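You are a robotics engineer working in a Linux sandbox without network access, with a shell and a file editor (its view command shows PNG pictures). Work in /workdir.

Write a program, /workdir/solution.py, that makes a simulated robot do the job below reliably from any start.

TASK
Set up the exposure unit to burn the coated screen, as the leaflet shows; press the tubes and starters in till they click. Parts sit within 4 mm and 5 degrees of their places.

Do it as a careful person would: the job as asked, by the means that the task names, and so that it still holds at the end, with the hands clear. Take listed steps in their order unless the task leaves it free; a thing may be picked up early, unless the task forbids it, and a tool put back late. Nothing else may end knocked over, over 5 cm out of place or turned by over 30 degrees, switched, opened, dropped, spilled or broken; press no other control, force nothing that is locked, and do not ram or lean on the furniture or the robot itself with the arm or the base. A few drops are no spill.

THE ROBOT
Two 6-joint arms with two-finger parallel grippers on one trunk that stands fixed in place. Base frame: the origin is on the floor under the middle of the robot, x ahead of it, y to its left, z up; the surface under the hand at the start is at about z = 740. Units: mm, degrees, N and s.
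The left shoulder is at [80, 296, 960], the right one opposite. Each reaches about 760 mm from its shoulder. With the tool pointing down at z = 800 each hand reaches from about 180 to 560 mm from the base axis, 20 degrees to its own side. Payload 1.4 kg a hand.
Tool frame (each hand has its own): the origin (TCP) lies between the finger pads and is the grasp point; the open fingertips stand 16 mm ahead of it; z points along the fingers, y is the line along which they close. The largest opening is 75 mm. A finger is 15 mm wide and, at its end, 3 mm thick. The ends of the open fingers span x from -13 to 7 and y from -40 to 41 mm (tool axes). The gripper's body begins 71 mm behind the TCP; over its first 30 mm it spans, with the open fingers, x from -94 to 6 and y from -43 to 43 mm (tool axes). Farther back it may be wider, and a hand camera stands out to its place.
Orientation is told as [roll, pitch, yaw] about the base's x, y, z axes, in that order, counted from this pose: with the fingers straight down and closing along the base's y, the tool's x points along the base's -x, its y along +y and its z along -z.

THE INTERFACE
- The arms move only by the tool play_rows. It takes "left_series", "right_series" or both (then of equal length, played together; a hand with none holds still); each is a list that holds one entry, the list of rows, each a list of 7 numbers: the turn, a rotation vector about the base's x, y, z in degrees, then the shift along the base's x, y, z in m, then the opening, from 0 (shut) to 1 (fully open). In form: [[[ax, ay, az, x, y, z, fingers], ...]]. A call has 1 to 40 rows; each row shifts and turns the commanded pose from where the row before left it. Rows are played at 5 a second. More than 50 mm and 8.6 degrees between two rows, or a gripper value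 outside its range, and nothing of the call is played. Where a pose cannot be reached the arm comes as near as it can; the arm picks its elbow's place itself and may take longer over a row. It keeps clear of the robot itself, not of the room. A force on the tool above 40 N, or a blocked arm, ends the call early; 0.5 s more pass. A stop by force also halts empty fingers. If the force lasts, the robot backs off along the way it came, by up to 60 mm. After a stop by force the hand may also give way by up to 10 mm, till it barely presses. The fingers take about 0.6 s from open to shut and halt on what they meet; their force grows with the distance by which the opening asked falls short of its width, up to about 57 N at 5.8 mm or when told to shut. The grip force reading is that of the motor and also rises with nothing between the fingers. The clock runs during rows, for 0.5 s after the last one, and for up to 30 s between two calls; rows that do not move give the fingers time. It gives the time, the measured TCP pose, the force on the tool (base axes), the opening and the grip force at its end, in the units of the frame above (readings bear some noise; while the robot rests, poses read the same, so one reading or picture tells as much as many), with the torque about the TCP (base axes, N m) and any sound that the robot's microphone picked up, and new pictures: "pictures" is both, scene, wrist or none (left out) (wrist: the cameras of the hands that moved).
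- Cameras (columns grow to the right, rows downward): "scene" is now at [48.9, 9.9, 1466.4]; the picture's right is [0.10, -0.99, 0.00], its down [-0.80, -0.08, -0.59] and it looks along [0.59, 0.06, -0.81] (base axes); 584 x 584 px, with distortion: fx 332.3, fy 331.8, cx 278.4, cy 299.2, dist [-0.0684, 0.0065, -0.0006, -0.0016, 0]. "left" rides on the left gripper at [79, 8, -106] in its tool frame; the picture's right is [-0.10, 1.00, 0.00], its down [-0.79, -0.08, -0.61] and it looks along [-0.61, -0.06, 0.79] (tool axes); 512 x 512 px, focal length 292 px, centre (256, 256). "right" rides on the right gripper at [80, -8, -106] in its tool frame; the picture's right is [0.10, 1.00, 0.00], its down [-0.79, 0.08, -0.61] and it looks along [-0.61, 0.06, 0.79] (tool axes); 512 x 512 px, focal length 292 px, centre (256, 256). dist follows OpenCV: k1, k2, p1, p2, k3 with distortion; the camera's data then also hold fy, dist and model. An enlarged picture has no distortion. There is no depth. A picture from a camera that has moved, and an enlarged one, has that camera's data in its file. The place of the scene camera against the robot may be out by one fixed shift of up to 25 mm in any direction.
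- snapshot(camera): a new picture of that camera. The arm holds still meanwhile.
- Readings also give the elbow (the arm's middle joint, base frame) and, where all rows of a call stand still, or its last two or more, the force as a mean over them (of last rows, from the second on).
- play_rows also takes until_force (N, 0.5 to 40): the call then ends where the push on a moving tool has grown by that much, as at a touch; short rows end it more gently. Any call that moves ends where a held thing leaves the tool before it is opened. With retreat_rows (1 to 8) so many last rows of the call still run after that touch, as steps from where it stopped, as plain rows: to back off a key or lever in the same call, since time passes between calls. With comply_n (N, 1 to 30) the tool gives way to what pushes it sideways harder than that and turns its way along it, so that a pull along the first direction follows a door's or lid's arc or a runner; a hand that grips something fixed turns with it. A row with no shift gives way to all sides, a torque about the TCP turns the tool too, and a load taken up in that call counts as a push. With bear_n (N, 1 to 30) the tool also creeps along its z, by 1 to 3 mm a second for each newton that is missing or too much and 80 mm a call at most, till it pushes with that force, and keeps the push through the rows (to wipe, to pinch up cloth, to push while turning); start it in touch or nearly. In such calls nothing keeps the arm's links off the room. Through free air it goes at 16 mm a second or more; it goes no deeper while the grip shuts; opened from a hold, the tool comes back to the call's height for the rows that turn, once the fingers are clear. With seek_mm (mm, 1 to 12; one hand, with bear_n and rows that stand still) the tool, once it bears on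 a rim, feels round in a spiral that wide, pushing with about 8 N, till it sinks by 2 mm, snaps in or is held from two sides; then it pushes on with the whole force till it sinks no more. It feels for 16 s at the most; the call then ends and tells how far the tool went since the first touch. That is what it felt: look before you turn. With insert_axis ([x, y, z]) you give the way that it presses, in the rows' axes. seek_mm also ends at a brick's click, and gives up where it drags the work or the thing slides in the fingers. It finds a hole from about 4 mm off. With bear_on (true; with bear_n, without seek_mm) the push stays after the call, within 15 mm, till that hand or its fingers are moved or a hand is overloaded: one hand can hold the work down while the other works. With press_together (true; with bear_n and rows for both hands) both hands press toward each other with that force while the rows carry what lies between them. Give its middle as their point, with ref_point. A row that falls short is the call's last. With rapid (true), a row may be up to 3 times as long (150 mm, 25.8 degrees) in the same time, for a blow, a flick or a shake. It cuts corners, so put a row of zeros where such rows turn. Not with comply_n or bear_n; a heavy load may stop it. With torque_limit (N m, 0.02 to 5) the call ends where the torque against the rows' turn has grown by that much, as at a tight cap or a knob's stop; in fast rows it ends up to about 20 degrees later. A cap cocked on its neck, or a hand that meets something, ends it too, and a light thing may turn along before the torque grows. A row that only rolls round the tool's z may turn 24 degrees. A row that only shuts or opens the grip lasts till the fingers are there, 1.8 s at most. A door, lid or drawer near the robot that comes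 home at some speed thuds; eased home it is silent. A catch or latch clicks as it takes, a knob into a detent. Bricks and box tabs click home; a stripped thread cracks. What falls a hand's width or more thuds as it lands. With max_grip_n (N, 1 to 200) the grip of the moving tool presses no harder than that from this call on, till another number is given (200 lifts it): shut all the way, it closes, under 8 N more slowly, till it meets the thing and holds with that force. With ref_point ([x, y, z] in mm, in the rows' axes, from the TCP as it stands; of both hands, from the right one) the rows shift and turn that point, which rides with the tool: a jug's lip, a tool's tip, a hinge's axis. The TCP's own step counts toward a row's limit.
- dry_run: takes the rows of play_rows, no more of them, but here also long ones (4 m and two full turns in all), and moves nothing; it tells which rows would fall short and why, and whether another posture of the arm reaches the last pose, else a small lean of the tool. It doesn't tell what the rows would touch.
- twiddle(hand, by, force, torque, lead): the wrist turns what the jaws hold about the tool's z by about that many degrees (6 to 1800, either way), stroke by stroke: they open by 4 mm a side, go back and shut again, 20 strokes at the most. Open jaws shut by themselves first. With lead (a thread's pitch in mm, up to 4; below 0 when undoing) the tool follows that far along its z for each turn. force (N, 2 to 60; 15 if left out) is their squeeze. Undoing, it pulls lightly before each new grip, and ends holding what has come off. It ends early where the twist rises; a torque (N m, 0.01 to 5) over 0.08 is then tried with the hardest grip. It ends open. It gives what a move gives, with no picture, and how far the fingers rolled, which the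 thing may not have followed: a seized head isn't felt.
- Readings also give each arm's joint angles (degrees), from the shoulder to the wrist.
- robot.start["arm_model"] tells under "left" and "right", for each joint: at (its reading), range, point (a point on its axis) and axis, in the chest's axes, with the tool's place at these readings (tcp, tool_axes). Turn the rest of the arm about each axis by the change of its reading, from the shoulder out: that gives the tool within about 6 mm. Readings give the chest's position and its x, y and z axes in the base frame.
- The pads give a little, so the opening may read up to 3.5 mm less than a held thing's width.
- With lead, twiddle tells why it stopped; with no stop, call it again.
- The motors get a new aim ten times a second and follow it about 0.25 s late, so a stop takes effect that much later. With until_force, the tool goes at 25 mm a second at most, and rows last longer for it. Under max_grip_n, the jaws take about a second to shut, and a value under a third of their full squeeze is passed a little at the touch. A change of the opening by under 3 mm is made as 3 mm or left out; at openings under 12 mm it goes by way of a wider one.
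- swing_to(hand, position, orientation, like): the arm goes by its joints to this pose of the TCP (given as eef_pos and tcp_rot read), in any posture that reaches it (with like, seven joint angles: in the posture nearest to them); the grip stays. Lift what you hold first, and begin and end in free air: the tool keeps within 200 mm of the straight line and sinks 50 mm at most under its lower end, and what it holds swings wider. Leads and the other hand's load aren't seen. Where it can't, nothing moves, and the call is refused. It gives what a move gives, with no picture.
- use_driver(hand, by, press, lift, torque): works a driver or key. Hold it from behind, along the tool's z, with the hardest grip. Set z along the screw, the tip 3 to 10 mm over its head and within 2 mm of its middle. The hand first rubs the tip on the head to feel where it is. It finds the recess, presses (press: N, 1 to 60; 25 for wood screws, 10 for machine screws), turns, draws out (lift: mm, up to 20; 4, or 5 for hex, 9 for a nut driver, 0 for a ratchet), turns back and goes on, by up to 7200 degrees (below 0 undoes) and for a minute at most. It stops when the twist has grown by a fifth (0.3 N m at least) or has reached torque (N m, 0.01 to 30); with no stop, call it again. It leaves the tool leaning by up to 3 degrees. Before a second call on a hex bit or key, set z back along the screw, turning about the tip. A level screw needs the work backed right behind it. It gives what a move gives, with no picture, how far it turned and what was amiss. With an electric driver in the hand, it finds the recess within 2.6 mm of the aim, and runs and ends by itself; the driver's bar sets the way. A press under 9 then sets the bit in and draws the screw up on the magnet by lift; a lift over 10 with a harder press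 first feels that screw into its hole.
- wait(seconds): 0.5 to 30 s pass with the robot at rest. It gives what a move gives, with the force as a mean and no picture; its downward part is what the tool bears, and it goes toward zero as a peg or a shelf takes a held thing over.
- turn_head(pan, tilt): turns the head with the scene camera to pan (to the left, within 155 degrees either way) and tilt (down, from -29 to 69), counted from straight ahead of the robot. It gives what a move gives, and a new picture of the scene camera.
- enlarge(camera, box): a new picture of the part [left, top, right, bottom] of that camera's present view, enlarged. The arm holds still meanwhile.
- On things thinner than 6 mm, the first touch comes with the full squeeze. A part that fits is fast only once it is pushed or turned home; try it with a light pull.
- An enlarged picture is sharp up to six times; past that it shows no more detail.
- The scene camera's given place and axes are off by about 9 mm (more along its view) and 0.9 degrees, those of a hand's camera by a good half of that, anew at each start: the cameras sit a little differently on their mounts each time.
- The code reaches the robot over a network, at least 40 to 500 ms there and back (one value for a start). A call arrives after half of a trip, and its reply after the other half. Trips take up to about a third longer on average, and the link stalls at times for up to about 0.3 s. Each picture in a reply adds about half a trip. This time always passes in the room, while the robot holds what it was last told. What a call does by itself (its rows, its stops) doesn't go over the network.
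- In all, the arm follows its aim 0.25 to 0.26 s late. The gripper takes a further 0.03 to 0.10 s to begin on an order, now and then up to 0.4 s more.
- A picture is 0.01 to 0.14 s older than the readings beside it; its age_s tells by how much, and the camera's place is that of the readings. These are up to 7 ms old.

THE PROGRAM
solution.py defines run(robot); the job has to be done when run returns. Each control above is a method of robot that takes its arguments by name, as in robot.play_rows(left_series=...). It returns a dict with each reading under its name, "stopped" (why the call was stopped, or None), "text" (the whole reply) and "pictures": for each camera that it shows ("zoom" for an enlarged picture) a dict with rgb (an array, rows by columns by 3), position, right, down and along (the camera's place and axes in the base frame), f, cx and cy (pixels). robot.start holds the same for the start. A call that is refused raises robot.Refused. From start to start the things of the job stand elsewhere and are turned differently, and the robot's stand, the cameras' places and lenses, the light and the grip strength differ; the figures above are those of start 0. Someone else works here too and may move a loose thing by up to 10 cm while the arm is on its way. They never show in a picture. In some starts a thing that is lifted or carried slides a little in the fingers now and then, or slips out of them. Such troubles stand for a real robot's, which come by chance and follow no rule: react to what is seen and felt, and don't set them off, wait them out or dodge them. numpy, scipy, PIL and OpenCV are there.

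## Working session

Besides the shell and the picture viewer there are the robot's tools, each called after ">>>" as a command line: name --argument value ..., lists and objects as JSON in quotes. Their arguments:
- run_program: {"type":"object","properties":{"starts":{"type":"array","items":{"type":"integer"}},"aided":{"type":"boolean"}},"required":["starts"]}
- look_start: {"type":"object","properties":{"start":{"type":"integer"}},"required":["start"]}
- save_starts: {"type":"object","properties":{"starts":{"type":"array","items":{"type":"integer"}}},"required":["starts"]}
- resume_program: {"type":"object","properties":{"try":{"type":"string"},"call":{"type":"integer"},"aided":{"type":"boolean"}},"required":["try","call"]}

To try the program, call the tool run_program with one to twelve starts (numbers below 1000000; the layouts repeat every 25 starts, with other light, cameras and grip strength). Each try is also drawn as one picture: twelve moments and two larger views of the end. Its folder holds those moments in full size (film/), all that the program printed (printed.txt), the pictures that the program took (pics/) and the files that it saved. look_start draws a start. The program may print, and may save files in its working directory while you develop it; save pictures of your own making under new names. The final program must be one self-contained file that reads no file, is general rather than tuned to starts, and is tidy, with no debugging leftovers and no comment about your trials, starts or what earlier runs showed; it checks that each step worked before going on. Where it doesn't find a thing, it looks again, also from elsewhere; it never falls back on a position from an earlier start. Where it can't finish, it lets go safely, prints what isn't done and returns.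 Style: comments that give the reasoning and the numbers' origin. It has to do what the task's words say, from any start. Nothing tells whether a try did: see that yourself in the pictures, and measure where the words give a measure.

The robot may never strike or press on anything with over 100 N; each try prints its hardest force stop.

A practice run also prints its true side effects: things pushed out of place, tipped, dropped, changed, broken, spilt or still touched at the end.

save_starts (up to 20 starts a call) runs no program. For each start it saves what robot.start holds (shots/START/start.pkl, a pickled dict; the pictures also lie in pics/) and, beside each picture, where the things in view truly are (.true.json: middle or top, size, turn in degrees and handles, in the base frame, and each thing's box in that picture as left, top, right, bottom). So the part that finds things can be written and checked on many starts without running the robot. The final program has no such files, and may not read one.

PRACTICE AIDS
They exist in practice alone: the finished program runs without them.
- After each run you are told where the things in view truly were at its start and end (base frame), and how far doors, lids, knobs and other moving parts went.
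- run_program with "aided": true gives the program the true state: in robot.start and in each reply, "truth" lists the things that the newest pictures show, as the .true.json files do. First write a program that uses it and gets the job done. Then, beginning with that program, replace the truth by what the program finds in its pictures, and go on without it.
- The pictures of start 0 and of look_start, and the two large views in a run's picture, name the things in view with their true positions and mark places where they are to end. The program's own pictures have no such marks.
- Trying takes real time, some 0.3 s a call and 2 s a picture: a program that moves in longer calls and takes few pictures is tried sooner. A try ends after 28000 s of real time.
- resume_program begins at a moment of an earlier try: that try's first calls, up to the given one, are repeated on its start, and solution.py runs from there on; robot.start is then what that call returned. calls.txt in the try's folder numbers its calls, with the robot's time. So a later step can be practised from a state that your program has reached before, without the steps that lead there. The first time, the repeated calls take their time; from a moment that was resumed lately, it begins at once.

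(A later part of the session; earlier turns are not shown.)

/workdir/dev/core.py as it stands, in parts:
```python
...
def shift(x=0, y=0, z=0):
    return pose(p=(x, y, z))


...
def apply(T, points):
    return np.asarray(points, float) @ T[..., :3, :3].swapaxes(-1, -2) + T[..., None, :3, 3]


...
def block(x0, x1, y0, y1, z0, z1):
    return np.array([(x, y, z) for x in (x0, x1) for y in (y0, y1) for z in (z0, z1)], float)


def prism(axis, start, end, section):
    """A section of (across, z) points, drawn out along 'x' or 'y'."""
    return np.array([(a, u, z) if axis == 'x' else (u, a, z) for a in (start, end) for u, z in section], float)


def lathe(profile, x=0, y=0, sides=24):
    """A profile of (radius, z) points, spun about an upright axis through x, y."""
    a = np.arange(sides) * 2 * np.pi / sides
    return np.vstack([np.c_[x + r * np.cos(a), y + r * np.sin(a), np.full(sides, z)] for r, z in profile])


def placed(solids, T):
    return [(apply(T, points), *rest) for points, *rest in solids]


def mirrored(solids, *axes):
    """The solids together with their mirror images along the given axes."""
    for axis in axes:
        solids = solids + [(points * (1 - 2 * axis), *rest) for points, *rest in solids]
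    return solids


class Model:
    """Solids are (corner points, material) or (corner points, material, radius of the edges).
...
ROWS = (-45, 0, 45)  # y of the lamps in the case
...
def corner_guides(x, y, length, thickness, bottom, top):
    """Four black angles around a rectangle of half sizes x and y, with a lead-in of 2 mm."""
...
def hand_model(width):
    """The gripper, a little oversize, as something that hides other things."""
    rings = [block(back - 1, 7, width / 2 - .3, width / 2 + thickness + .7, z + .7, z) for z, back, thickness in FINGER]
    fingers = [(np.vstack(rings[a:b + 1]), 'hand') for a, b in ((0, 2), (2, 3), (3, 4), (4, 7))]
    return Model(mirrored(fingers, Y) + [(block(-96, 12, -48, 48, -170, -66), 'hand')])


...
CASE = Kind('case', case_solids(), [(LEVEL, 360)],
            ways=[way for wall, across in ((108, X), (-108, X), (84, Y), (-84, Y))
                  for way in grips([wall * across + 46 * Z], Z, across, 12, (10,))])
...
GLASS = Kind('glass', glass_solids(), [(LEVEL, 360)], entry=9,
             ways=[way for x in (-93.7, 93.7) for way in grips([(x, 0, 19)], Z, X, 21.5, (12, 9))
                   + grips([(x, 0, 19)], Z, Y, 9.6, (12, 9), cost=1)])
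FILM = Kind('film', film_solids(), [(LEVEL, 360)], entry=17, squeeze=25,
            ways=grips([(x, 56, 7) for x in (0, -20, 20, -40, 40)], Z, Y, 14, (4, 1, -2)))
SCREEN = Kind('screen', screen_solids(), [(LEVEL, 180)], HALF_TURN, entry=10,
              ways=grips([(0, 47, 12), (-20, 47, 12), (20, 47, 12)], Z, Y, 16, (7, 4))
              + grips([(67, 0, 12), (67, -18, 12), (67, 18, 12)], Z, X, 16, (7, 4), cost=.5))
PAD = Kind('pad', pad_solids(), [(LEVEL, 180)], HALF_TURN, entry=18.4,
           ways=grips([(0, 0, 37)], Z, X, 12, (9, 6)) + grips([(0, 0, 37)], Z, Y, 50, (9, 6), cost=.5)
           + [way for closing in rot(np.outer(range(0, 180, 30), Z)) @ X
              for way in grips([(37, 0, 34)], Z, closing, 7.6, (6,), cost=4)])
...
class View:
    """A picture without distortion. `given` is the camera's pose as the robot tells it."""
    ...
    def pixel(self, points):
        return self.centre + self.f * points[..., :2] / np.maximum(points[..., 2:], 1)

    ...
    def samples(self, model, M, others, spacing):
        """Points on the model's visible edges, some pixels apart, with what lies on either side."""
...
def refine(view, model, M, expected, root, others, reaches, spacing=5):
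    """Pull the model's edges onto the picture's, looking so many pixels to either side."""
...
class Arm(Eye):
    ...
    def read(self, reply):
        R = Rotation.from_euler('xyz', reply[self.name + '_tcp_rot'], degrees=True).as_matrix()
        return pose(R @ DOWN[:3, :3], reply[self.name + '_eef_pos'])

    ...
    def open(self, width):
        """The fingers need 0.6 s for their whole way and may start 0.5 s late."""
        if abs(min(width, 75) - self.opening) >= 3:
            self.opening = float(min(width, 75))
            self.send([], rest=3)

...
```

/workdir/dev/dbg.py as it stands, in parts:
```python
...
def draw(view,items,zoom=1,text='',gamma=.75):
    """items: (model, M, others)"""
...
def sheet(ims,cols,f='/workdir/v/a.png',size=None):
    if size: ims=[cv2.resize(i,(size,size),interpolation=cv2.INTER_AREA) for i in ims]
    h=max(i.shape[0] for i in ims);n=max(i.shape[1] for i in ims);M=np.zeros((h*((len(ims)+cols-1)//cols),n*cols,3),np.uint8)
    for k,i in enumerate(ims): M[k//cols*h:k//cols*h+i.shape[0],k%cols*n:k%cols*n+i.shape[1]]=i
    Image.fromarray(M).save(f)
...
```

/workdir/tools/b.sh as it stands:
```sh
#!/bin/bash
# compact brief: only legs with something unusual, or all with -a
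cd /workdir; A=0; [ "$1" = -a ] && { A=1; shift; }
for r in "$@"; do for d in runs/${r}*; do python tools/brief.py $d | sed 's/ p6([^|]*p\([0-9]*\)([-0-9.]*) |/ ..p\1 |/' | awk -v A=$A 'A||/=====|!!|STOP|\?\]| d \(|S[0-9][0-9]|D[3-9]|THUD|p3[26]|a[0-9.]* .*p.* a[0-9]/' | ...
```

```bash
cd /workdir && W=220 tools/b.sh -a 037_start28 | awk '!s[substr($0,index($0," "),45)]++' | head -50; grep -c ">> carry" runs/037_start28/log.txt; grep -h "home" runs/037*/log.txt | grep -v "tube\|starter" | sort -k2,2 -s
```

```text
===== runs/037_start28
 [case] [glas] [film] [scre] [pad?] [pad?] [pad?] [tube] [star] [weig] S1 i i i i i i i i i i i [pad?] [pad?] [pad?] S17 [pad?] [pad?] [pad?] S18 [pad?] [pad?] [pad?] S19 [pad?] [pad?] [pad?] S20 [pad?] [pad?] [pad?] S21
c128 d (left 3.0 T 20) case L31 | i [pad?] [pad?] [pad?] S34 [pad?] [pad?] [pad?] S35 [pad?] [pad?] [pad?] S36 [pad?] [pad?] [pad?] S37 [pad?] [pad?] [pad?] S38 [pad?] [pad?] [pad?] S39 [pad?] [pad?] [pad?] S40 [pad?] [p
c309 c (left 4.5 T 20) tube L64 a1.3 a1.9 a1.1 ..p0 | [pad?] [pad?] [pad?] S69 [pad?] [pad?] [pad?] S70 [pad?] [pad?] [pad?] S71 [pad?] [pad?] [pad?] S72 [pad?] [pad?] [pad?] S73 [pad?] [pad?] [pad?] S74 [pad?] [pad?] [p
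c425 c (right 9.7 T 0) tube L84 a1.7 a1.6 a3.1 SNAP p0(-0.4) | [pad?] [pad?] [pad?] S89 [pad?] [pad?] [pad?] S90 [pad?] [pad?] [pad?] S91 [pad?] [pad?] [pad?] S92 [pad?] [pad?] [pad?] S93 [pad?] [pad?] [pad?] S94 [pad?] 
c539 c (right 2.0 T 0) tube L104 a2.2 a1.5 a0.4 ..p0 | [pad?] [pad?] [pad?] S109 [pad?] [pad?] [pad?] S110 [pad?] [pad?] [pad?] S111 [pad?] [pad?] [pad?] S112 [pad?] [pad?] [pad?] S113 [pad?] [pad?] [pad?] S114 [pad?] [p
c651 c (right 11.1 F 40) starter L124 a1.2 | [pad?] [pad?] [pad?] S127 [pad?] [pad?] [pad?] S128 [pad?] [pad?] [pad?] S129 [pad?] [pad?] [pad?] S130 [pad?] [pad?] [pad?] S131 [pad?] [pad?] [pad?] S132 [pad?] [pad?] [pad?
c750 c (left 1.8 T 20) starter L142 a1.0 ..p0 | [pad?] [pad?] [pad?] S147 [pad?] [pad?] [pad?] S148 [pad?] [pad?] [pad?] S149 [pad?] [pad?] [pad?] S150 [pad?] [pad?] [pad?] S151 [pad?] [pad?] [pad?] S152 [pad?] [pad?] [p
c868 c (right 13.1 F 40) starter L164 a0.7 | [pad?] [pad?] [pad?] S167 [pad?] [pad?] [pad?] S168 [pad?] [pad?] [pad?] S169 [pad?] [pad?] [pad?] S170 [pad?] [pad?] [pad?] S171 [pad?] [pad?] [pad?] S172 [pad?] [pad?] [pad?
c966 c (right 3.5 T 15) starter L182 a2.0 a0.6 ..p0 | [pad?] [pad?] [pad?] S187 [pad?] [pad?] [pad?] S188 [pad?] [pad?] [pad?] S189 [pad?] [pad?] [pad?] S190 [pad?] [pad?] [pad?] S191 [pad?] [pad?] [pad?] S192 [pad?] [pa
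c1074 c (right 11.8 F 45) starter L204 a0.9 | [pad?] [pad?] [pad?] S207 [pad?] [pad?] [pad?] S208 [pad?] [pad?] [pad?] S209 [pad?] [pad?] [pad?] S210 [pad?] [pad?] [pad?] S211 [pad?] [pad?] [pad?] S212 [pad?] [pad?] [pad
c1175 c (right 1.3 T 5) starter L224 a0.9 ..p0 | [pad?] [pad?] [pad?] S229 [pad?] [pad?] [pad?] S230 [pad?] [pad?] [pad?] S231 [pad?] [pad?] [pad?] S232 [pad?] [pad?] [pad?] S233 [pad?] [pad?] [pad?] S234 [pad?] [pad?] [
c1284 c (left 3.3 T 20) glass L244 a0.6 | D1.6 [pad?] [pad?] [pad?] S250 [pad?] [pad?] [pad?] S251 [pad?] [pad?] [pad?] S252 [pad?] [pad?] [pad?] S253 [pad?] [pad?] [pad?] S254 [pad?] [pad?] [pad?] S255 [pad?] [pad?] [pa
c1387 c (right 3.4 T 20) film L265 a0.3 | D1.3 [pad?] [pad?] [pad?] S271 [pad?] [pad?] [pad?] S272 [pad?] [pad?] [pad?] S273 [pad?] [pad?] [pad?] S274 [pad?] [pad?] [pad?] S275 [pad?] [pad?] [pad?] S276 [pad?] [pad?] [pa
c1472 c (left 2.6 T 20) screen L281 a2.1 a1.7 a0.6 | D1.7
c1502 c (right 12.9 F 60) pad L287 a0.9 |
c1527 c (right 2.8 T 20) pad L292 a1.5 a0.3 | D2.6
c1554 c (left 2.4 T 25) weight L298 a1.6 a1.2 | D2.1
c1583 c (left 1.3 T 15) weight L304 a3.2 a0.3 | D1.3
16
       home film True [ 0.7 -0.3  0.3 -0.1 -0.  -0.1]
       home film True [-0.6 -1.2  0.1 -0.2 -0.3 -0.2]
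       home film True [-1.1  0.2  0.2 -0.  -0.1 -0.3]
       home film True [ 1.2 -0.4  0.9 -0.5 -0.2  0.1]
       home glass True [ 1.9  0.7 -0.3  0.3 -0.5 -0.6]
       home glass True [-0.3 -1.1  0.2 -0.2  0.  -0.1]
       home glass True [-0.6 -0.5  0.4  0.2  0.1  0.2]
       home glass True [-1.  -0.3  0.6 -0.2  0.   0.2]
       home pad True [-2.6  2.2  2.2  0.3  0.1  0.8]
       home pad True [ 2.7 -0.2  2.8 -0.1 -0.9  0.6]
       home pad True [-2.2 -1.1  3.  -0.1  0.4  0. ]
       home pad True [-2.8 -2.   2.3 -0.9  0.6 -1. ]
       home screen True [ 1.4  0.   0.9 -0.1 -0.9  0.4]
       home screen True [-1.1  0.3  0.   0.2 -0.2  0.5]
       home screen True [-0.5 -1.  -2.2 -0.5 -0.1  0.8]
       home screen True [-1.2 -0.4  0.6  0.2  0.8  0.6]
       home weight True [-1.9 -1.4  1.   0.1 -0.2  0.2]
       home weight True [-0.5 -2.1  0.7  0.   0.1  0.2]
       home weight True [-0.6  0.8  1.4 -0.1  0.5 -0.2]
       home weight True [-1.3 -1.3  0.6 -0.3  0.2 -0.2]
       home weight True [-0.2  0.7  0.6  0.3  0.4  0. ]
       home weight True [ 0.2  0.7  1.1 -0.   0.4  0.1]
       home weight True [-0.7 -1.1  1.5  0.1 -0.4 -0.2]
       home weight True [-0.4 -0.7  2.1  0.  -0.3  0.2]
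```

```bash
cd /workdir && cat > tools/refit.py <<'E'
import sys;sys.path.insert(0,'/workdir/dev')
from dbg import *
import core,glob
SH={k+'.model':v.model for k,v in vars(core).items() if isinstance(v,Kind)}
def load(kind,pat='runs/03[7-9]*'):
    out=[]
    for f in sorted(glob.glob(f'/workdir/{pat}/fits/*_{kind}.pkl')):
        d=pickle.load(open(f,'rb'));G=d['given']
        v=View(dict(rgb=cv2.imdecode(d['png'],1),f=d['f'],cx=d['centre'][0]+.5,cy=d['centre'][1]+.5,position=G[:3,3],right=G[:3,0],down=G[:3,1],along=G[:3,2]))
        out.append(dict(view=v,M=d['M'],score=d['score'],held=d['held'],name=f.split('/')[3][4:]+'/'+f.split('/')[-1][:3],others=[(SH[k] if isinstance(k,str) else hand_model(round(k[1])),T) for k,T in d['others']]))
    return out
ROOT=np.diag([4,4,6,3,3,3.])
def score(D,model,keep=False,reaches=(5,3)):
    S=[]
    for d in D:
        f=refine(d['view'],model,d['M'],d['M'],ROOT,d['others'],reaches);S.append(f.score)
        if keep: d['M']=f.M;d['score']=f.score
    return np.array(S)
def optimise(D,make,p,steps,rounds=3):
    best=score(D,Model(make(p)),True,(7,5,3)).mean();best=score(D,Model(make(p))).mean();print('start',best)
    for r in range(rounds):
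        for k,h in steps.items():
            h=h/(1+r*.5);y=[score(D,Model(make({**p,k:p[k]+s*h}))).mean() for s in(-1,1)]
            c=y[0]-2*best+y[1];s=np.clip((y[0]-y[1])/(2*c),-1.5,1.5) if c<0 else (1.5 if y[1]>y[0] else -1.5)
            q={**p,k:round(p[k]+s*h,2)};m=Model(make(q))
            if score(D,m).mean()>best: p=q;score(D,m,True);best=score(D,m).mean()
        print(r,round(best,4),p,flush=True)
    return p
E
cat > /tmp/t.py <<'E'
import sys;sys.path.insert(0,'/workdir/tools')
from refit import *
D=load('pad');print(len(D),[ (d['name'],round(d['score'],2),d['held']) for d in D][:80])
L=[d for d in D if not d['held']]
L=[d for d in L if d['view'].samples(PAD.model,d['M'],d['others'],5)[0].shape[0]>450]
ims=[]
for d in L[:6]:
    v=d['view'];u=v.pixel(apply(d['M'],PAD.model.corners));c=(u.min(0)+u.max(0))/2
    ims.append((255*(v.rgb/255.)**.7).astype(np.uint8))
sheet(ims,3)
E
python /tmp/t.py
```

```text
59 [('start28/280', np.float64(0.81), False), ('start28/287', np.float64(0.8), False), ('start28/288', np.float64(0.77), False), ('start28/289', np.float64(0.82), True), ('start28/290', np.float64(0.74), True), ('start28/291', np.float64(0.78), False), ('start28/292', np.float64(0.69), False), ('start28/293', np.float64(0.7), False), ('start28/294', np.float64(0.67), True), ('start28/295', np.float64(0.74), True), ('start28/296', np.float64(0.69), True), ('start28/297', np.float64(0.77), False), ('start28/301', np.float64(0.76), False), ('start28/302', np.float64(0.7), False), ('start28/303', np.float64(0.71), False), ('start28/307', np.float64(0.88), False), ('start28/308', np.float64(0.85), False), ('start28/309', np.float64(0.81), False), ('start35/015', np.float64(0.77), False), ('start35/082', np.float64(0.78), False), ('start35/083', np.float64(0.82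), False), ('start35/084', np.float64(0.81), True), ('start35/085', np.float64(0.73), True), ('start35/086', np.float64(0.81), False), ('start35/087', np.float64(0.66), False), ('start35/088', np.float64(0.64), False), ('start35/089', np.float64(0.69), True), ('start35/090', np.float64(0.73), True), ('start35/091', np.float64(0.71), True), ('start35/092', np.float64(0.76), False), ('start35/094', np.float64(0.78), False), ('start35/099', np.float64(0.44), False), ('start35/100', np.float64(0.5), False), ('start50/015', np.float64(0.73), False), ('start50/082', np.float64(0.59), False), ('start50/083', np.float64(0.56), False), ('start50/084', np.float64(0.66), True), ('start50/085', np.float64(0.72), True), ('start50/086', np.float64(0.67), True), ('start50/087', np.float64(0.7), False), ('start50/091', np.float64(0.66), False), ('start50/092', np.float64(0.7), False), ('start50/093', np.float64(0.67), False), ('start50/097', np.float64(0.5), False), ('start50/098', np.float64(0.8), False), ('start50/099', np.float64(0.84), False), ('start51/014', np.float64(0.69), False), ('start51/083', np.float64(0.66), False), ('start51/084', np.float64(0.67), False), ('start51/085', np.float64(0.65), True), ('start51/086', np.float64(0.66), True), ('start51/087', np.float64(0.72), True), ('start51/088', np.float64(0.77), False), ('start51/092', np.float64(0.71), False), ('start51/093', np.float64(0.86), False), ('start51/094', np.float64(0.68), False), ('start51/105', np.float64(0.53), False), ('start51/106', np.float64(0.47), False), ('start51/107', np.float64(0.56), False)]
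```

View /workdir/v/a.png

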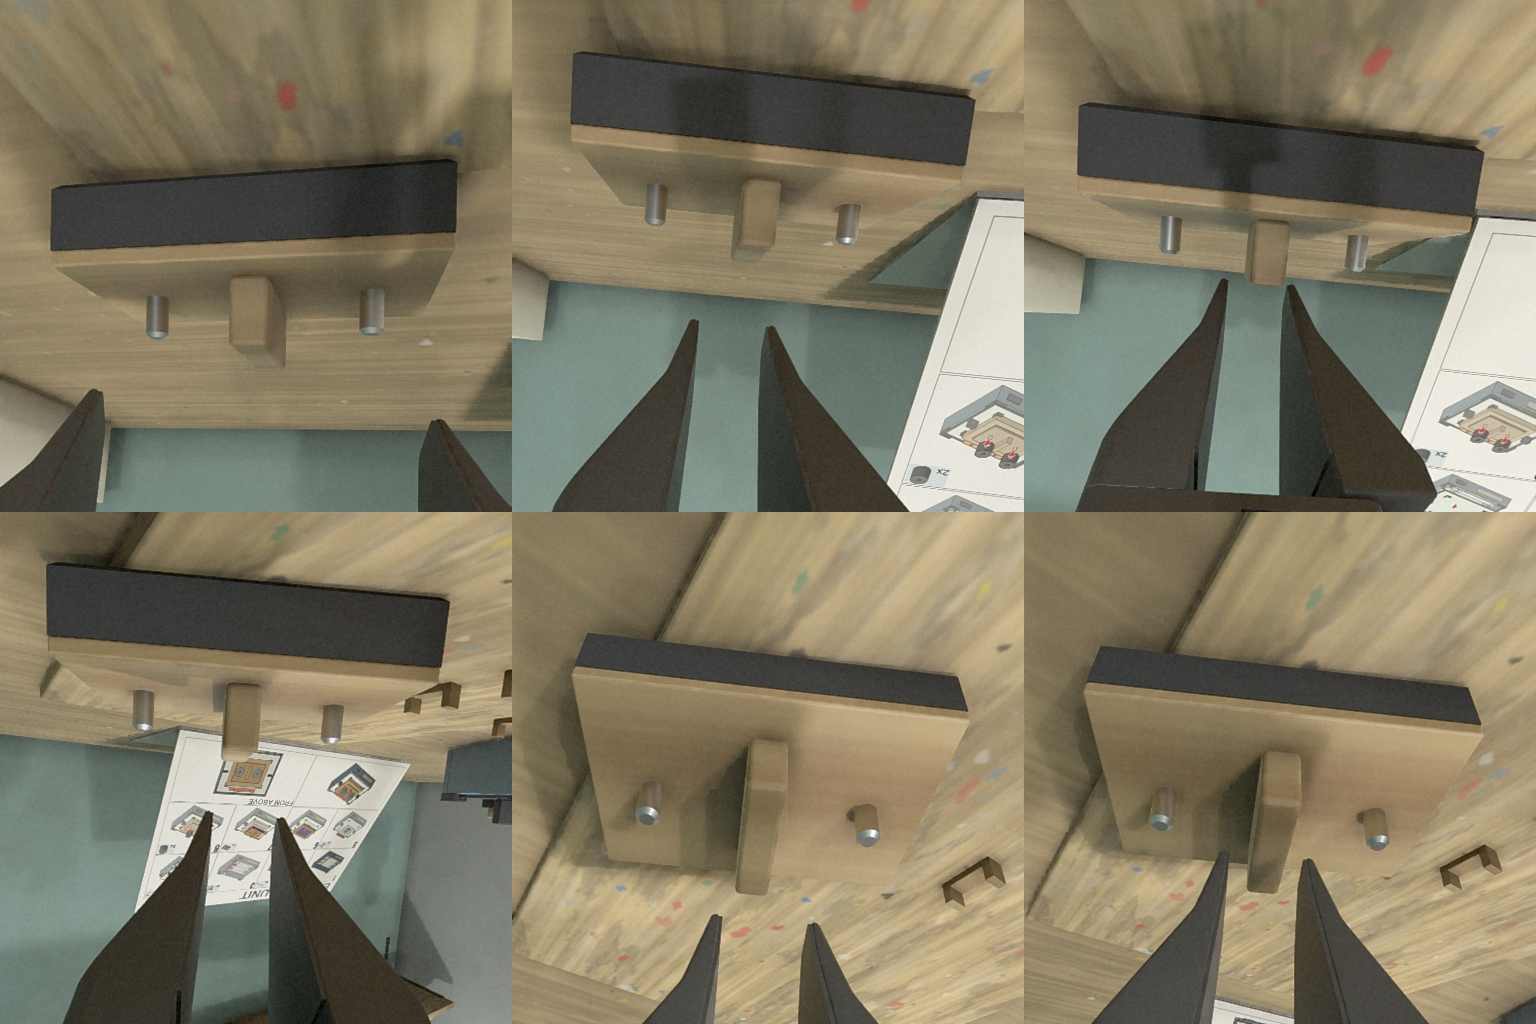

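```bash
cd /workdir && cat > /tmp/t.py <<'E'
import sys;sys.path.insert(0,'/workdir/tools')
from refit import *
D=load('pad');D=[d for d in D if d['view'].samples(PAD.model,d['M'],d['others'],5)[0].shape[0]>300];print(len(D))
def make(p):
    g=type('G',(),p)
    peg=[(lathe([(g.pr,g.h2),(g.pr,g.ptop-g.pc),(g.pr-g.pc,g.ptop)],g.px,0,16),'mirror')]
    foam=np.r_[block(g.c-57.5,57.5-g.c,g.c-g.b,g.b-g.c,0,0),block(-57.5,57.5,-g.b,g.b,g.ch,g.h1)]
    return [(foam,'black'),(block(-57.5,57.5,-g.b,g.b,g.h1,g.h2),'beech',g.r1),(block(-g.hw,g.hw,-g.hl,g.hl,g.h2,g.htop),'beech',g.r2)]+mirrored(peg,X)
print('old',score(D,PAD.model).mean())
p=dict(c=1.5,ch=2.,b=37.5,h1=20,h2=24,r1=1,hw=6,hl=25,htop=46.5,r2=1.5,px=37,pr=3.8,ptop=39,pc=1.2)
p=optimise(D,make,p,dict(h1=.5,h2=.5,c=.5,ch=.7,htop=.7,ptop=.7,b=.4,hw=.3,hl=.5,px=.4,pr=.25,pc=.4,r1=.5,r2=.6),5)
m=Model(make(p));print(score(D,m).round(2))
sheet([draw(d['view'],[(m,d['M'],d['others'])],text='%.2f'%d['score']) for d in D[::len(D)//6][:6]],3)
E
time python /tmp/t.py
```

```text
38
old 0.7073242697526502
start 0.7664362900034007
0 0.818 {'c': np.float64(1.63), 'ch': 2.0, 'b': 37.5, 'h1': 20, 'h2': np.float64(24.75), 'r1': np.float64(0.25), 'hw': np.float64(5.98), 'hl': np.float64(24.87), 'htop': 46.5, 'r2': 1.5, 'px': np.float64(37.03), 'pr': np.float64(4.0), 'ptop': np.float64(38.75), 'pc': np.float64(1.48)}
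1 0.838 {'c': np.float64(1.69), 'ch': 2.0, 'b': np.float64(37.28), 'h1': np.float64(20.28), 'h2': np.float64(24.75), 'r1': np.float64(0.25), 'hw': np.float64(5.98), 'hl': np.float64(24.66), 'htop': 46.5, 'r2': np.float64(1.61), 'px': np.float64(37.03), 'pr': np.float64(3.98), 'ptop': np.float64(38.9), 'pc': np.float64(1.48)}
2 0.8398 {'c': np.float64(1.74), 'ch': 2.0, 'b': np.float64(37.42), 'h1': np.float64(20.28), 'h2': np.float64(24.75), 'r1': np.float64(0.27), 'hw': np.float64(5.98), 'hl': np.float64(24.9), 'htop': 46.5, 'r2': np.float64(1.61), 'px': np.float64(37.03), 'pr': np.float64(4.0), 'ptop': np.float64(38.9), 'pc': np.float64(1.51)}
3 0.8403 {'c': np.float64(1.74), 'ch': 2.0, 'b': np.float64(37.38), 'h1': np.float64(20.28), 'h2': np.float64(24.75), 'r1': np.float64(0.27), 'hw': np.float64(5.95), 'hl': np.float64(24.79), 'htop': np.float64(46.56), 'r2': np.float64(1.61), 'px': np.float64(37.08), 'pr': np.float64(4.0), 'ptop': np.float64(38.9), 'pc': np.float64(1.53)}
4 0.8409 {'c': np.float64(1.74), 'ch': 2.0, 'b': np.float64(37.43), 'h1': np.float64(20.28), 'h2': np.float64(24.75), 'r1': np.float64(0.27), 'hw': np.float64(5.95), 'hl': np.float64(24.79), 'htop': np.float64(46.79), 'r2': np.float64(1.67), 'px': np.float64(37.08), 'pr': np.float64(4.0), 'ptop': np.float64(38.9), 'pc': np.float64(1.53)}
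[0.91 0.9  0.84 0.92 0.81 0.89 0.87 0.88 0.87 0.88 0.81 0.89 0.9  0.9  0.87 0.69 0.9  0.87 0.87 0.89 0.85 0.82 0.74 0.49 0.55 0.89 0.85 0.85 0.88 0.87 0.84 0.79 0.87
 0.86 0.88 0.88 0.81 0.86]
real	2m26.261s
user	2m26.265s
sys	0m0.148s
```

View /workdir/v/a.png

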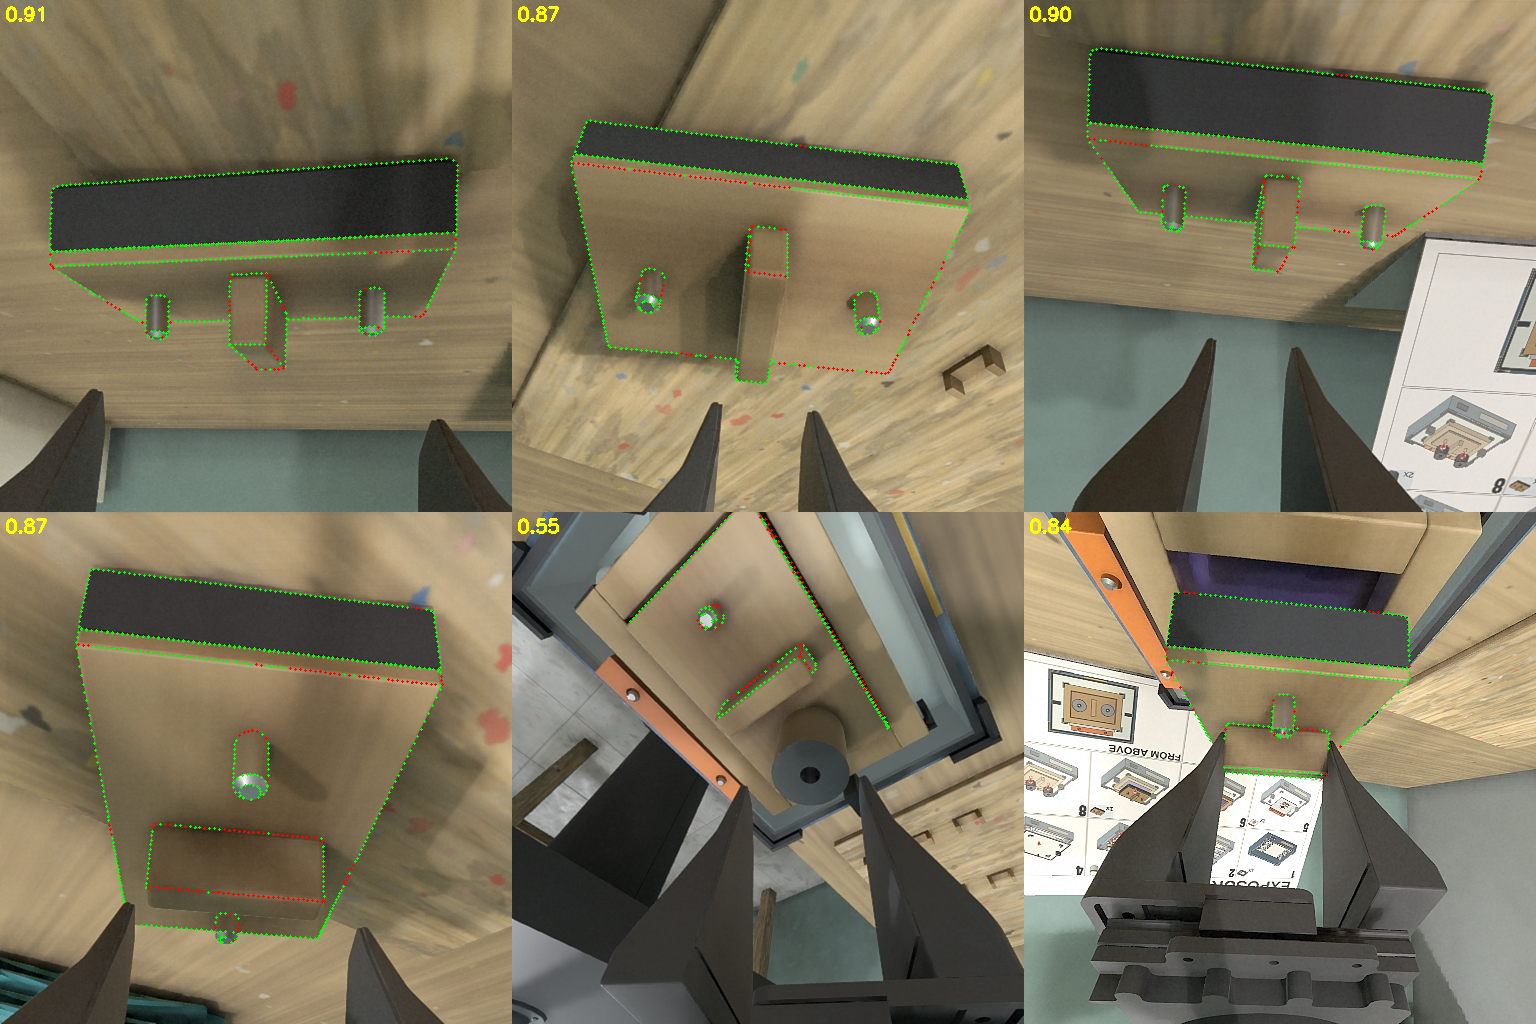

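```bash
cd /workdir && cat > /tmp/t1.py <<'E'
import sys;sys.path.insert(0,'/workdir/tools')
from refit import *
from core import corner_guides
def fmt(p): return {k:float(v) for k,v in p.items()}
D=load('glass');D=[d for d in D if d['view'].samples(GLASS.model,d['M'],d['others'],5)[0].shape[0]>500 and d['score']>.6][:30];print(len(D))
def make(p):
    g=type('G',(),p)
    tab_and_pin = [(block(g.t0, g.t1, -g.tw, g.tw, 4, g.th), 'black', g.tr),
                   (lathe([(g.pr, 4), (g.pr, g.ptop-g.pc), (g.pr-g.pc, g.ptop)], g.px, g.py, 16), 'mirror')]
    return ([(block(-103, 103, -79, 79, 0, 4), 'clear')] + mirrored([(block(-108, 108, g.iy, g.oy, 0, g.fh), 'black')], Y)
            + mirrored([(block(g.ix, 108, -g.iy, g.iy, 0, g.fh), 'black')] + tab_and_pin, X)
            + placed(corner_guides(g.gx, g.gy, g.gl, g.gt, 4, g.gh), shift(y=g.go)))
p=dict(t0=83,t1=104.5,tw=4.8,th=30,tr=1.5,pr=2.9,ptop=24.5,pc=1.2,px=35,py=68,iy=79,oy=84,ix=103,fh=4,gx=75.9,gy=55.9,gl=16,gt=4,gh=14,go=-2)
for t in (20,21,22,23,24.5): print(t,score(D,Model(make({**p,'ptop':t}))).mean())
p=optimise(D,make,p,{k:.35 for k in p},3);print(fmt(p))
m=Model(make(p));print(score(D,m).round(2))
sheet([draw(d['view'],[(m,d['M'],d['others'])],text='%.2f'%d['score']) for d in D[::len(D)//6][:6]],3,'/workdir/v/b.png')
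E
cat > /tmp/t2.py <<'E'
import sys;sys.path.insert(0,'/workdir/tools')
from refit import *
def fmt(p): return {k:float(v) for k,v in p.items()}
D=load('film');D=[d for d in D if d['view'].samples(FILM.model,d['M'],d['others'],5)[0].shape[0]>250];print(len(D))
def make(p):
    g=type('G',(),p)
    return ([(block(-60, 60, g.y0, g.y1, 0, g.t), 'film'), (block(-g.bx, g.bx, g.b0, 63, 0, g.bh), 'orange',g.br),
             (lathe([(g.dr, g.t), (g.dr, g.t+.05)], 0, g.dy), 'black')]
            + mirrored([(lathe([(g.hr, g.bh), (g.hr, g.bh+.05)], g.hx, g.hy, 16), 'hole')], X))
p=dict(y0=-63,y1=49,t=.6,bx=55,b0=49,bh=12.1,br=0.3,dr=11.25,dy=2,hr=3.7,hx=35,hy=56)
p=optimise(D,make,p,{k:.3 for k in p},3);print(fmt(p))
m=Model(make(p));print(score(D,m).round(2))
A=[draw(d['view'],[(m,d['M'],d['others'])],text='%.2f'%d['score']) for d in D[::len(D)//3][:3]]
D=load('screen');D=[d for d in D if d['view'].samples(SCREEN.model,d['M'],d['others'],5)[0].shape[0]>300];print(len(D))
def make(p):
    g=type('G',(),p)
    return ([(block(-g.ix, g.ix, -g.iy, g.iy, 0, g.t), 'purple')] + mirrored([(block(-75, 75, g.iy, g.oy, 0, g.h), 'beech', g.r)], Y)
            + mirrored([(block(g.ix, 75, -g.iy, g.iy, 0, g.h), 'beech', g.r)], X))
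p=dict(ix=59,iy=39,t=1.6,oy=55,h=20,r=1)
p=optimise(D,make,p,{k:.3 for k in p},3);print(fmt(p))
m=Model(make(p));print(score(D,m).round(2))
sheet(A+[draw(d['view'],[(m,d['M'],d['others'])],text='%.2f'%d['score']) for d in D[::len(D)//3][:3]],3)
E
(python /tmp/t1.py > /tmp/o1.txt 2>&1 &) ; python /tmp/t2.py | sed 's/np.float64//g' | cut -c1-260; sleep 100; sed 's/np.float64//g' /tmp/o1.txt | cut -c1-330
```

```text
33
start 0.8298339964284026
0 0.8344 {'y0': -63, 'y1': (49.45), 't': (0.38), 'bx': (54.95), 'b0': 49, 'bh': (12.32), 'br': (0.16), 'dr': (11.23), 'dy': (1.97), 'hr': 3.7, 'hx': 35, 'hy': 56}
1 0.8376 {'y0': (-62.91), 'y1': (49.15), 't': (0.68), 'bx': (54.93), 'b0': 49, 'bh': (12.61), 'br': (0.16), 'dr': (11.23), 'dy': (2.01), 'hr': 3.7, 'hx': 35, 'hy': (56.02)}
2 0.8391 {'y0': (-62.91), 'y1': (49.15), 't': (0.81), 'bx': (54.93), 'b0': (49.02), 'bh': (12.61), 'br': (0.16), 'dr': (11.23), 'dy': (2.01), 'hr': 3.7, 'hx': 35, 'hy': (56.05)}
{'y0': -62.91, 'y1': 49.15, 't': 0.81, 'bx': 54.93, 'b0': 49.02, 'bh': 12.61, 'br': 0.16, 'dr': 11.23, 'dy': 2.01, 'hr': 3.7, 'hx': 35.0, 'hy': 56.05}
[0.81 0.82 0.8  0.79 0.81 0.81 0.86 0.84 0.84 0.84 0.8  0.84 0.83 0.87 0.88 0.89 0.85 0.73 0.81 0.8  0.85 0.89 0.81 0.84 0.81 0.79 0.84 0.93 0.93 0.91 0.76 0.91 0.87]
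28
start 0.8358145245100789
0 0.8451 {'ix': (58.93), 'iy': (38.87), 't': (1.31), 'oy': (54.99), 'h': 20, 'r': (0.99)}
1 0.8444 {'ix': (58.93), 'iy': (38.87), 't': (1.31), 'oy': (54.99), 'h': (20.01), 'r': (0.99)}
2 0.8448 {'ix': (58.94), 'iy': (38.87), 't': (1.25), 'oy': (54.98), 'h': (20.01), 'r': (0.99)}
{'ix': 58.94, 'iy': 38.87, 't': 1.25, 'oy': 54.98, 'h': 20.01, 'r': 0.99}
[0.9  0.77 0.76 0.79 0.71 0.73 0.88 0.84 0.88 0.89 0.85 0.77 0.73 0.82 0.81 0.9  0.92 0.91 0.87 0.86 0.92 0.83 0.94 0.94 0.85 0.9  0.87 0.82]
30
20 0.8084359888797672
21 0.8018140596648398
22 0.7976675015622584
23 0.7963569990148057
24.5 0.7935824851511853
start 0.7933711297283307
0 0.7995 {'t0': (83.04), 't1': 104.5, 'tw': (4.75), 'th': (29.57), 'tr': 1.5, 'pr': (2.75), 'ptop': 24.5, 'pc': 1.2, 'px': 35, 'py': 68, 'iy': (79.01), 'oy': (84.03), 'ix': (103.11), 'fh': 4, 'gx': (75.89), 'gy': 55.9, 'gl': 16, 'gt': 4, 'gh': 14, 'go': -2}
1 0.8014 {'t0': (83.04), 't1': (104.55), 'tw': (4.75), 'th': (29.57), 'tr': 1.5, 'pr': (2.84), 'ptop': 24.5, 'pc': 1.2, 'px': 35, 'py': 68, 'iy': (79.01), 'oy': (84.03), 'ix': (103.11), 'fh': 4, 'gx': (75.89), 'gy': 55.9, 'gl': (15.96), 'gt': 4, 'gh': 14, 'go': -2}
2 0.8018 {'t0': (83.04), 't1': (104.55), 'tw': (4.75), 'th': (29.59), 'tr': 1.5, 'pr': (2.84), 'ptop': 24.5, 'pc': 1.2, 'px': 35, 'py': 68, 'iy': (79.02), 'oy': (84.03), 'ix': (103.11), 'fh': 4, 'gx': (75.88), 'gy': 55.9, 'gl': (15.96), 'gt': 4, 'gh': (13.95), 'go': -2}
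{'t0': 83.04, 't1': 104.55, 'tw': 4.75, 'th': 29.59, 'tr': 1.5, 'pr': 2.84, 'ptop': 24.5, 'pc': 1.2, 'px': 35.0, 'py': 68.0, 'iy': 79.02, 'oy': 84.03, 'ix': 103.11, 'fh': 4.0, 'gx': 75.88, 'gy': 55.9, 'gl': 15.96, 'gt': 4.0, 'gh': 13.95, 'go': -2.0}
[0.89 0.87 0.87 0.87 0.91 0.89 0.81 0.71 0.71 0.75 0.67 0.87 0.89 0.89 0.87 0.84 0.82 0.79 0.73 0.61 0.86 0.76 0.75 0.69 0.81 0.85 0.79 0.8  0.71 0.78]
```

```bash
cd /workdir && python - <<'E'
s=open('/tmp/t1.py').read()
s=s.replace("p=dict(t0=83,t1=104.5,tw=4.8,th=30,tr=1.5,pr=2.9,ptop=24.5,pc=1.2","p=dict(t0=83,t1=104.5,tw=4.75,th=29.6,tr=1.5,pr=3,ptop=20,pc=1.5")
s=s.replace("for t in (20,21,22,23,24.5): print(t,score(D,Model(make({**p,'ptop':t}))).mean())","").replace("{k:.35 for k in p},3","{k:.3 for k in 'pr ptop pc px py th tr t0 t1 tw'.split()},4")
open('/tmp/t1.py','w').write(s)
E
cat > /tmp/t2.py <<'E'
import sys;sys.path.insert(0,'/workdir/tools')
from refit import *
from core import corner_guides
def fmt(p): return {k:float(v) for k,v in p.items()}
D=[]
for kind,K in (('glass',GLASS),('film',FILM),('screen',SCREEN)):
  for d in load(kind):
    c=[T for m,T in d['others'] if m is CASE.model]
    if not c: continue
    e=dict(d,M=c[0],others=[o for o in d['others'] if o[0] is not CASE.model]+[(K.model,d['M'])])
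    if len(e['view'].samples(CASE.model,e['M'],e['others'],5)[0])>600 and e['name'] not in [x['name'] for x in D]: D.append(e)
S=score(D,CASE.model,True);print(len(D),S.round(2));D=[d for d in D if d['score']>.5][:14]
def make(p):
    g=type('G',(),p)
    solids = [(block(-g.ix, g.ix, -g.iy, g.iy, 0, g.fl), 'floor'), (block(-g.lx, g.lx, -g.l0, -g.l1, 56, 56.2), 'yellow')]
    solids += mirrored([(block(-114, 114, g.iy, g.oy, 0, 56), 'blue', g.r)], Y)
    solids += mirrored([(block(g.ix, 114, -g.iy, g.iy, 0, 56), 'blue', g.r)], X)
    solids += corner_guides(g.gx, g.gy, g.gl, g.gt, 56, g.gh)
    clip = mirrored([(prism('x', g.c0, g.c1, [(g.co, 8), (g.ci, 8), (g.ci, g.ch-1.9), (g.co-.5, g.ch), (g.co, g.ch)]), 'white')], Y)
    clip += [(block(g.c0, g.c1, -g.ci, g.ci, 8, 20), 'white'),
             (prism('y', -g.ew, g.ew, [(g.e0, 8), (g.e1, 8), (g.e1, g.eh), (g.e0+2, g.eh), (g.e0, g.eh-2)]), 'white')]
    socket = [(lathe([(g.sr, 8), (g.sr, g.sh)]), 'black'), (lathe([(11, g.sh), (11, g.sh+.05)]), 'hole')]
    for y in ROWS:
        solids += placed(mirrored(clip, X), shift(g.tx, y)) + placed(socket, shift(g.sx, y))
    return solids
p=dict(ix=102,iy=78,fl=8,lx=30,l0=88,l1=80,oy=90,r=1.2,gx=109,gy=85,gl=30,gt=5,gh=65,c0=54,c1=62,co=11.2,ci=8.2,ch=30,ew=11,e0=69.5,e1=75.5,eh=37.3,sr=15,sh=21,tx=-24,sx=78)
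p=optimise(D,make,p,{k:.5 for k in p},2);print(fmt(p))
m=Model(make(p));print(score(D,m).round(2))
sheet([draw(d['view'],[(m,d['M'],d['others'])],text='%.2f'%d['score']) for d in D[::len(D)//6][:6]],3)
E
(python /tmp/t1.py > /tmp/o1.txt 2>&1 &) ; python /tmp/t2.py | sed 's/np.float64//g' | cut -c1-460 | grep -v "^[01] "; sed 's/np.float64//g' /tmp/o1.txt | cut -c1-330 | tail -3
```

```text
18 [0.66 0.62 0.59 0.61 0.58 0.52 0.54 0.39 0.41 0.45 0.65 0.6  0.67 0.65 0.53 0.51 0.61 0.66]
start 0.5952943089287083
{'ix': 101.89, 'iy': 78.75, 'fl': 7.98, 'lx': 30.12, 'l0': 88.0, 'l1': 79.78, 'oy': 89.99, 'r': 1.78, 'gx': 109.0, 'gy': 84.91, 'gl': 30.03, 'gt': 5.04, 'gh': 65.0, 'c0': 53.5, 'c1': 62.14, 'co': 11.25, 'ci': 8.22, 'ch': 30.0, 'ew': 11.0, 'e0': 69.49, 'e1': 75.5, 'eh': 37.05, 'sr': 15.08, 'sh': 20.81, 'tx': -24.04, 'sx': 78.0}
[0.67 0.63 0.61 0.67 0.58 0.51 0.61 0.64 0.62 0.67 0.67 0.52 0.52 0.61]
3 0.8129 {'t0': 83, 't1': (104.53), 'tw': 4.75, 'th': (29.58), 'tr': 1.5, 'pr': (2.99), 'ptop': (20.02), 'pc': (1.43), 'px': (35.01), 'py': (67.89), 'iy': 79, 'oy': 84, 'ix': 103, 'fh': 4, 'gx': 75.9, 'gy': 55.9, 'gl': 16, 'gt': 4, 'gh': 14, 'go': -2}
{'t0': 83.0, 't1': 104.53, 'tw': 4.75, 'th': 29.58, 'tr': 1.5, 'pr': 2.99, 'ptop': 20.02, 'pc': 1.43, 'px': 35.01, 'py': 67.89, 'iy': 79.0, 'oy': 84.0, 'ix': 103.0, 'fh': 4.0, 'gx': 75.9, 'gy': 55.9, 'gl': 16.0, 'gt': 4.0, 'gh': 14.0, 'go': -2.0}
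[0.9  0.88 0.88 0.88 0.91 0.89 0.81 0.72 0.71 0.77 0.72 0.88 0.9  0.89 0.87 0.83 0.83 0.79 0.74 0.63 0.88 0.8  0.76 0.72 0.81 0.86 0.8  0.8  0.73 0.81]
```

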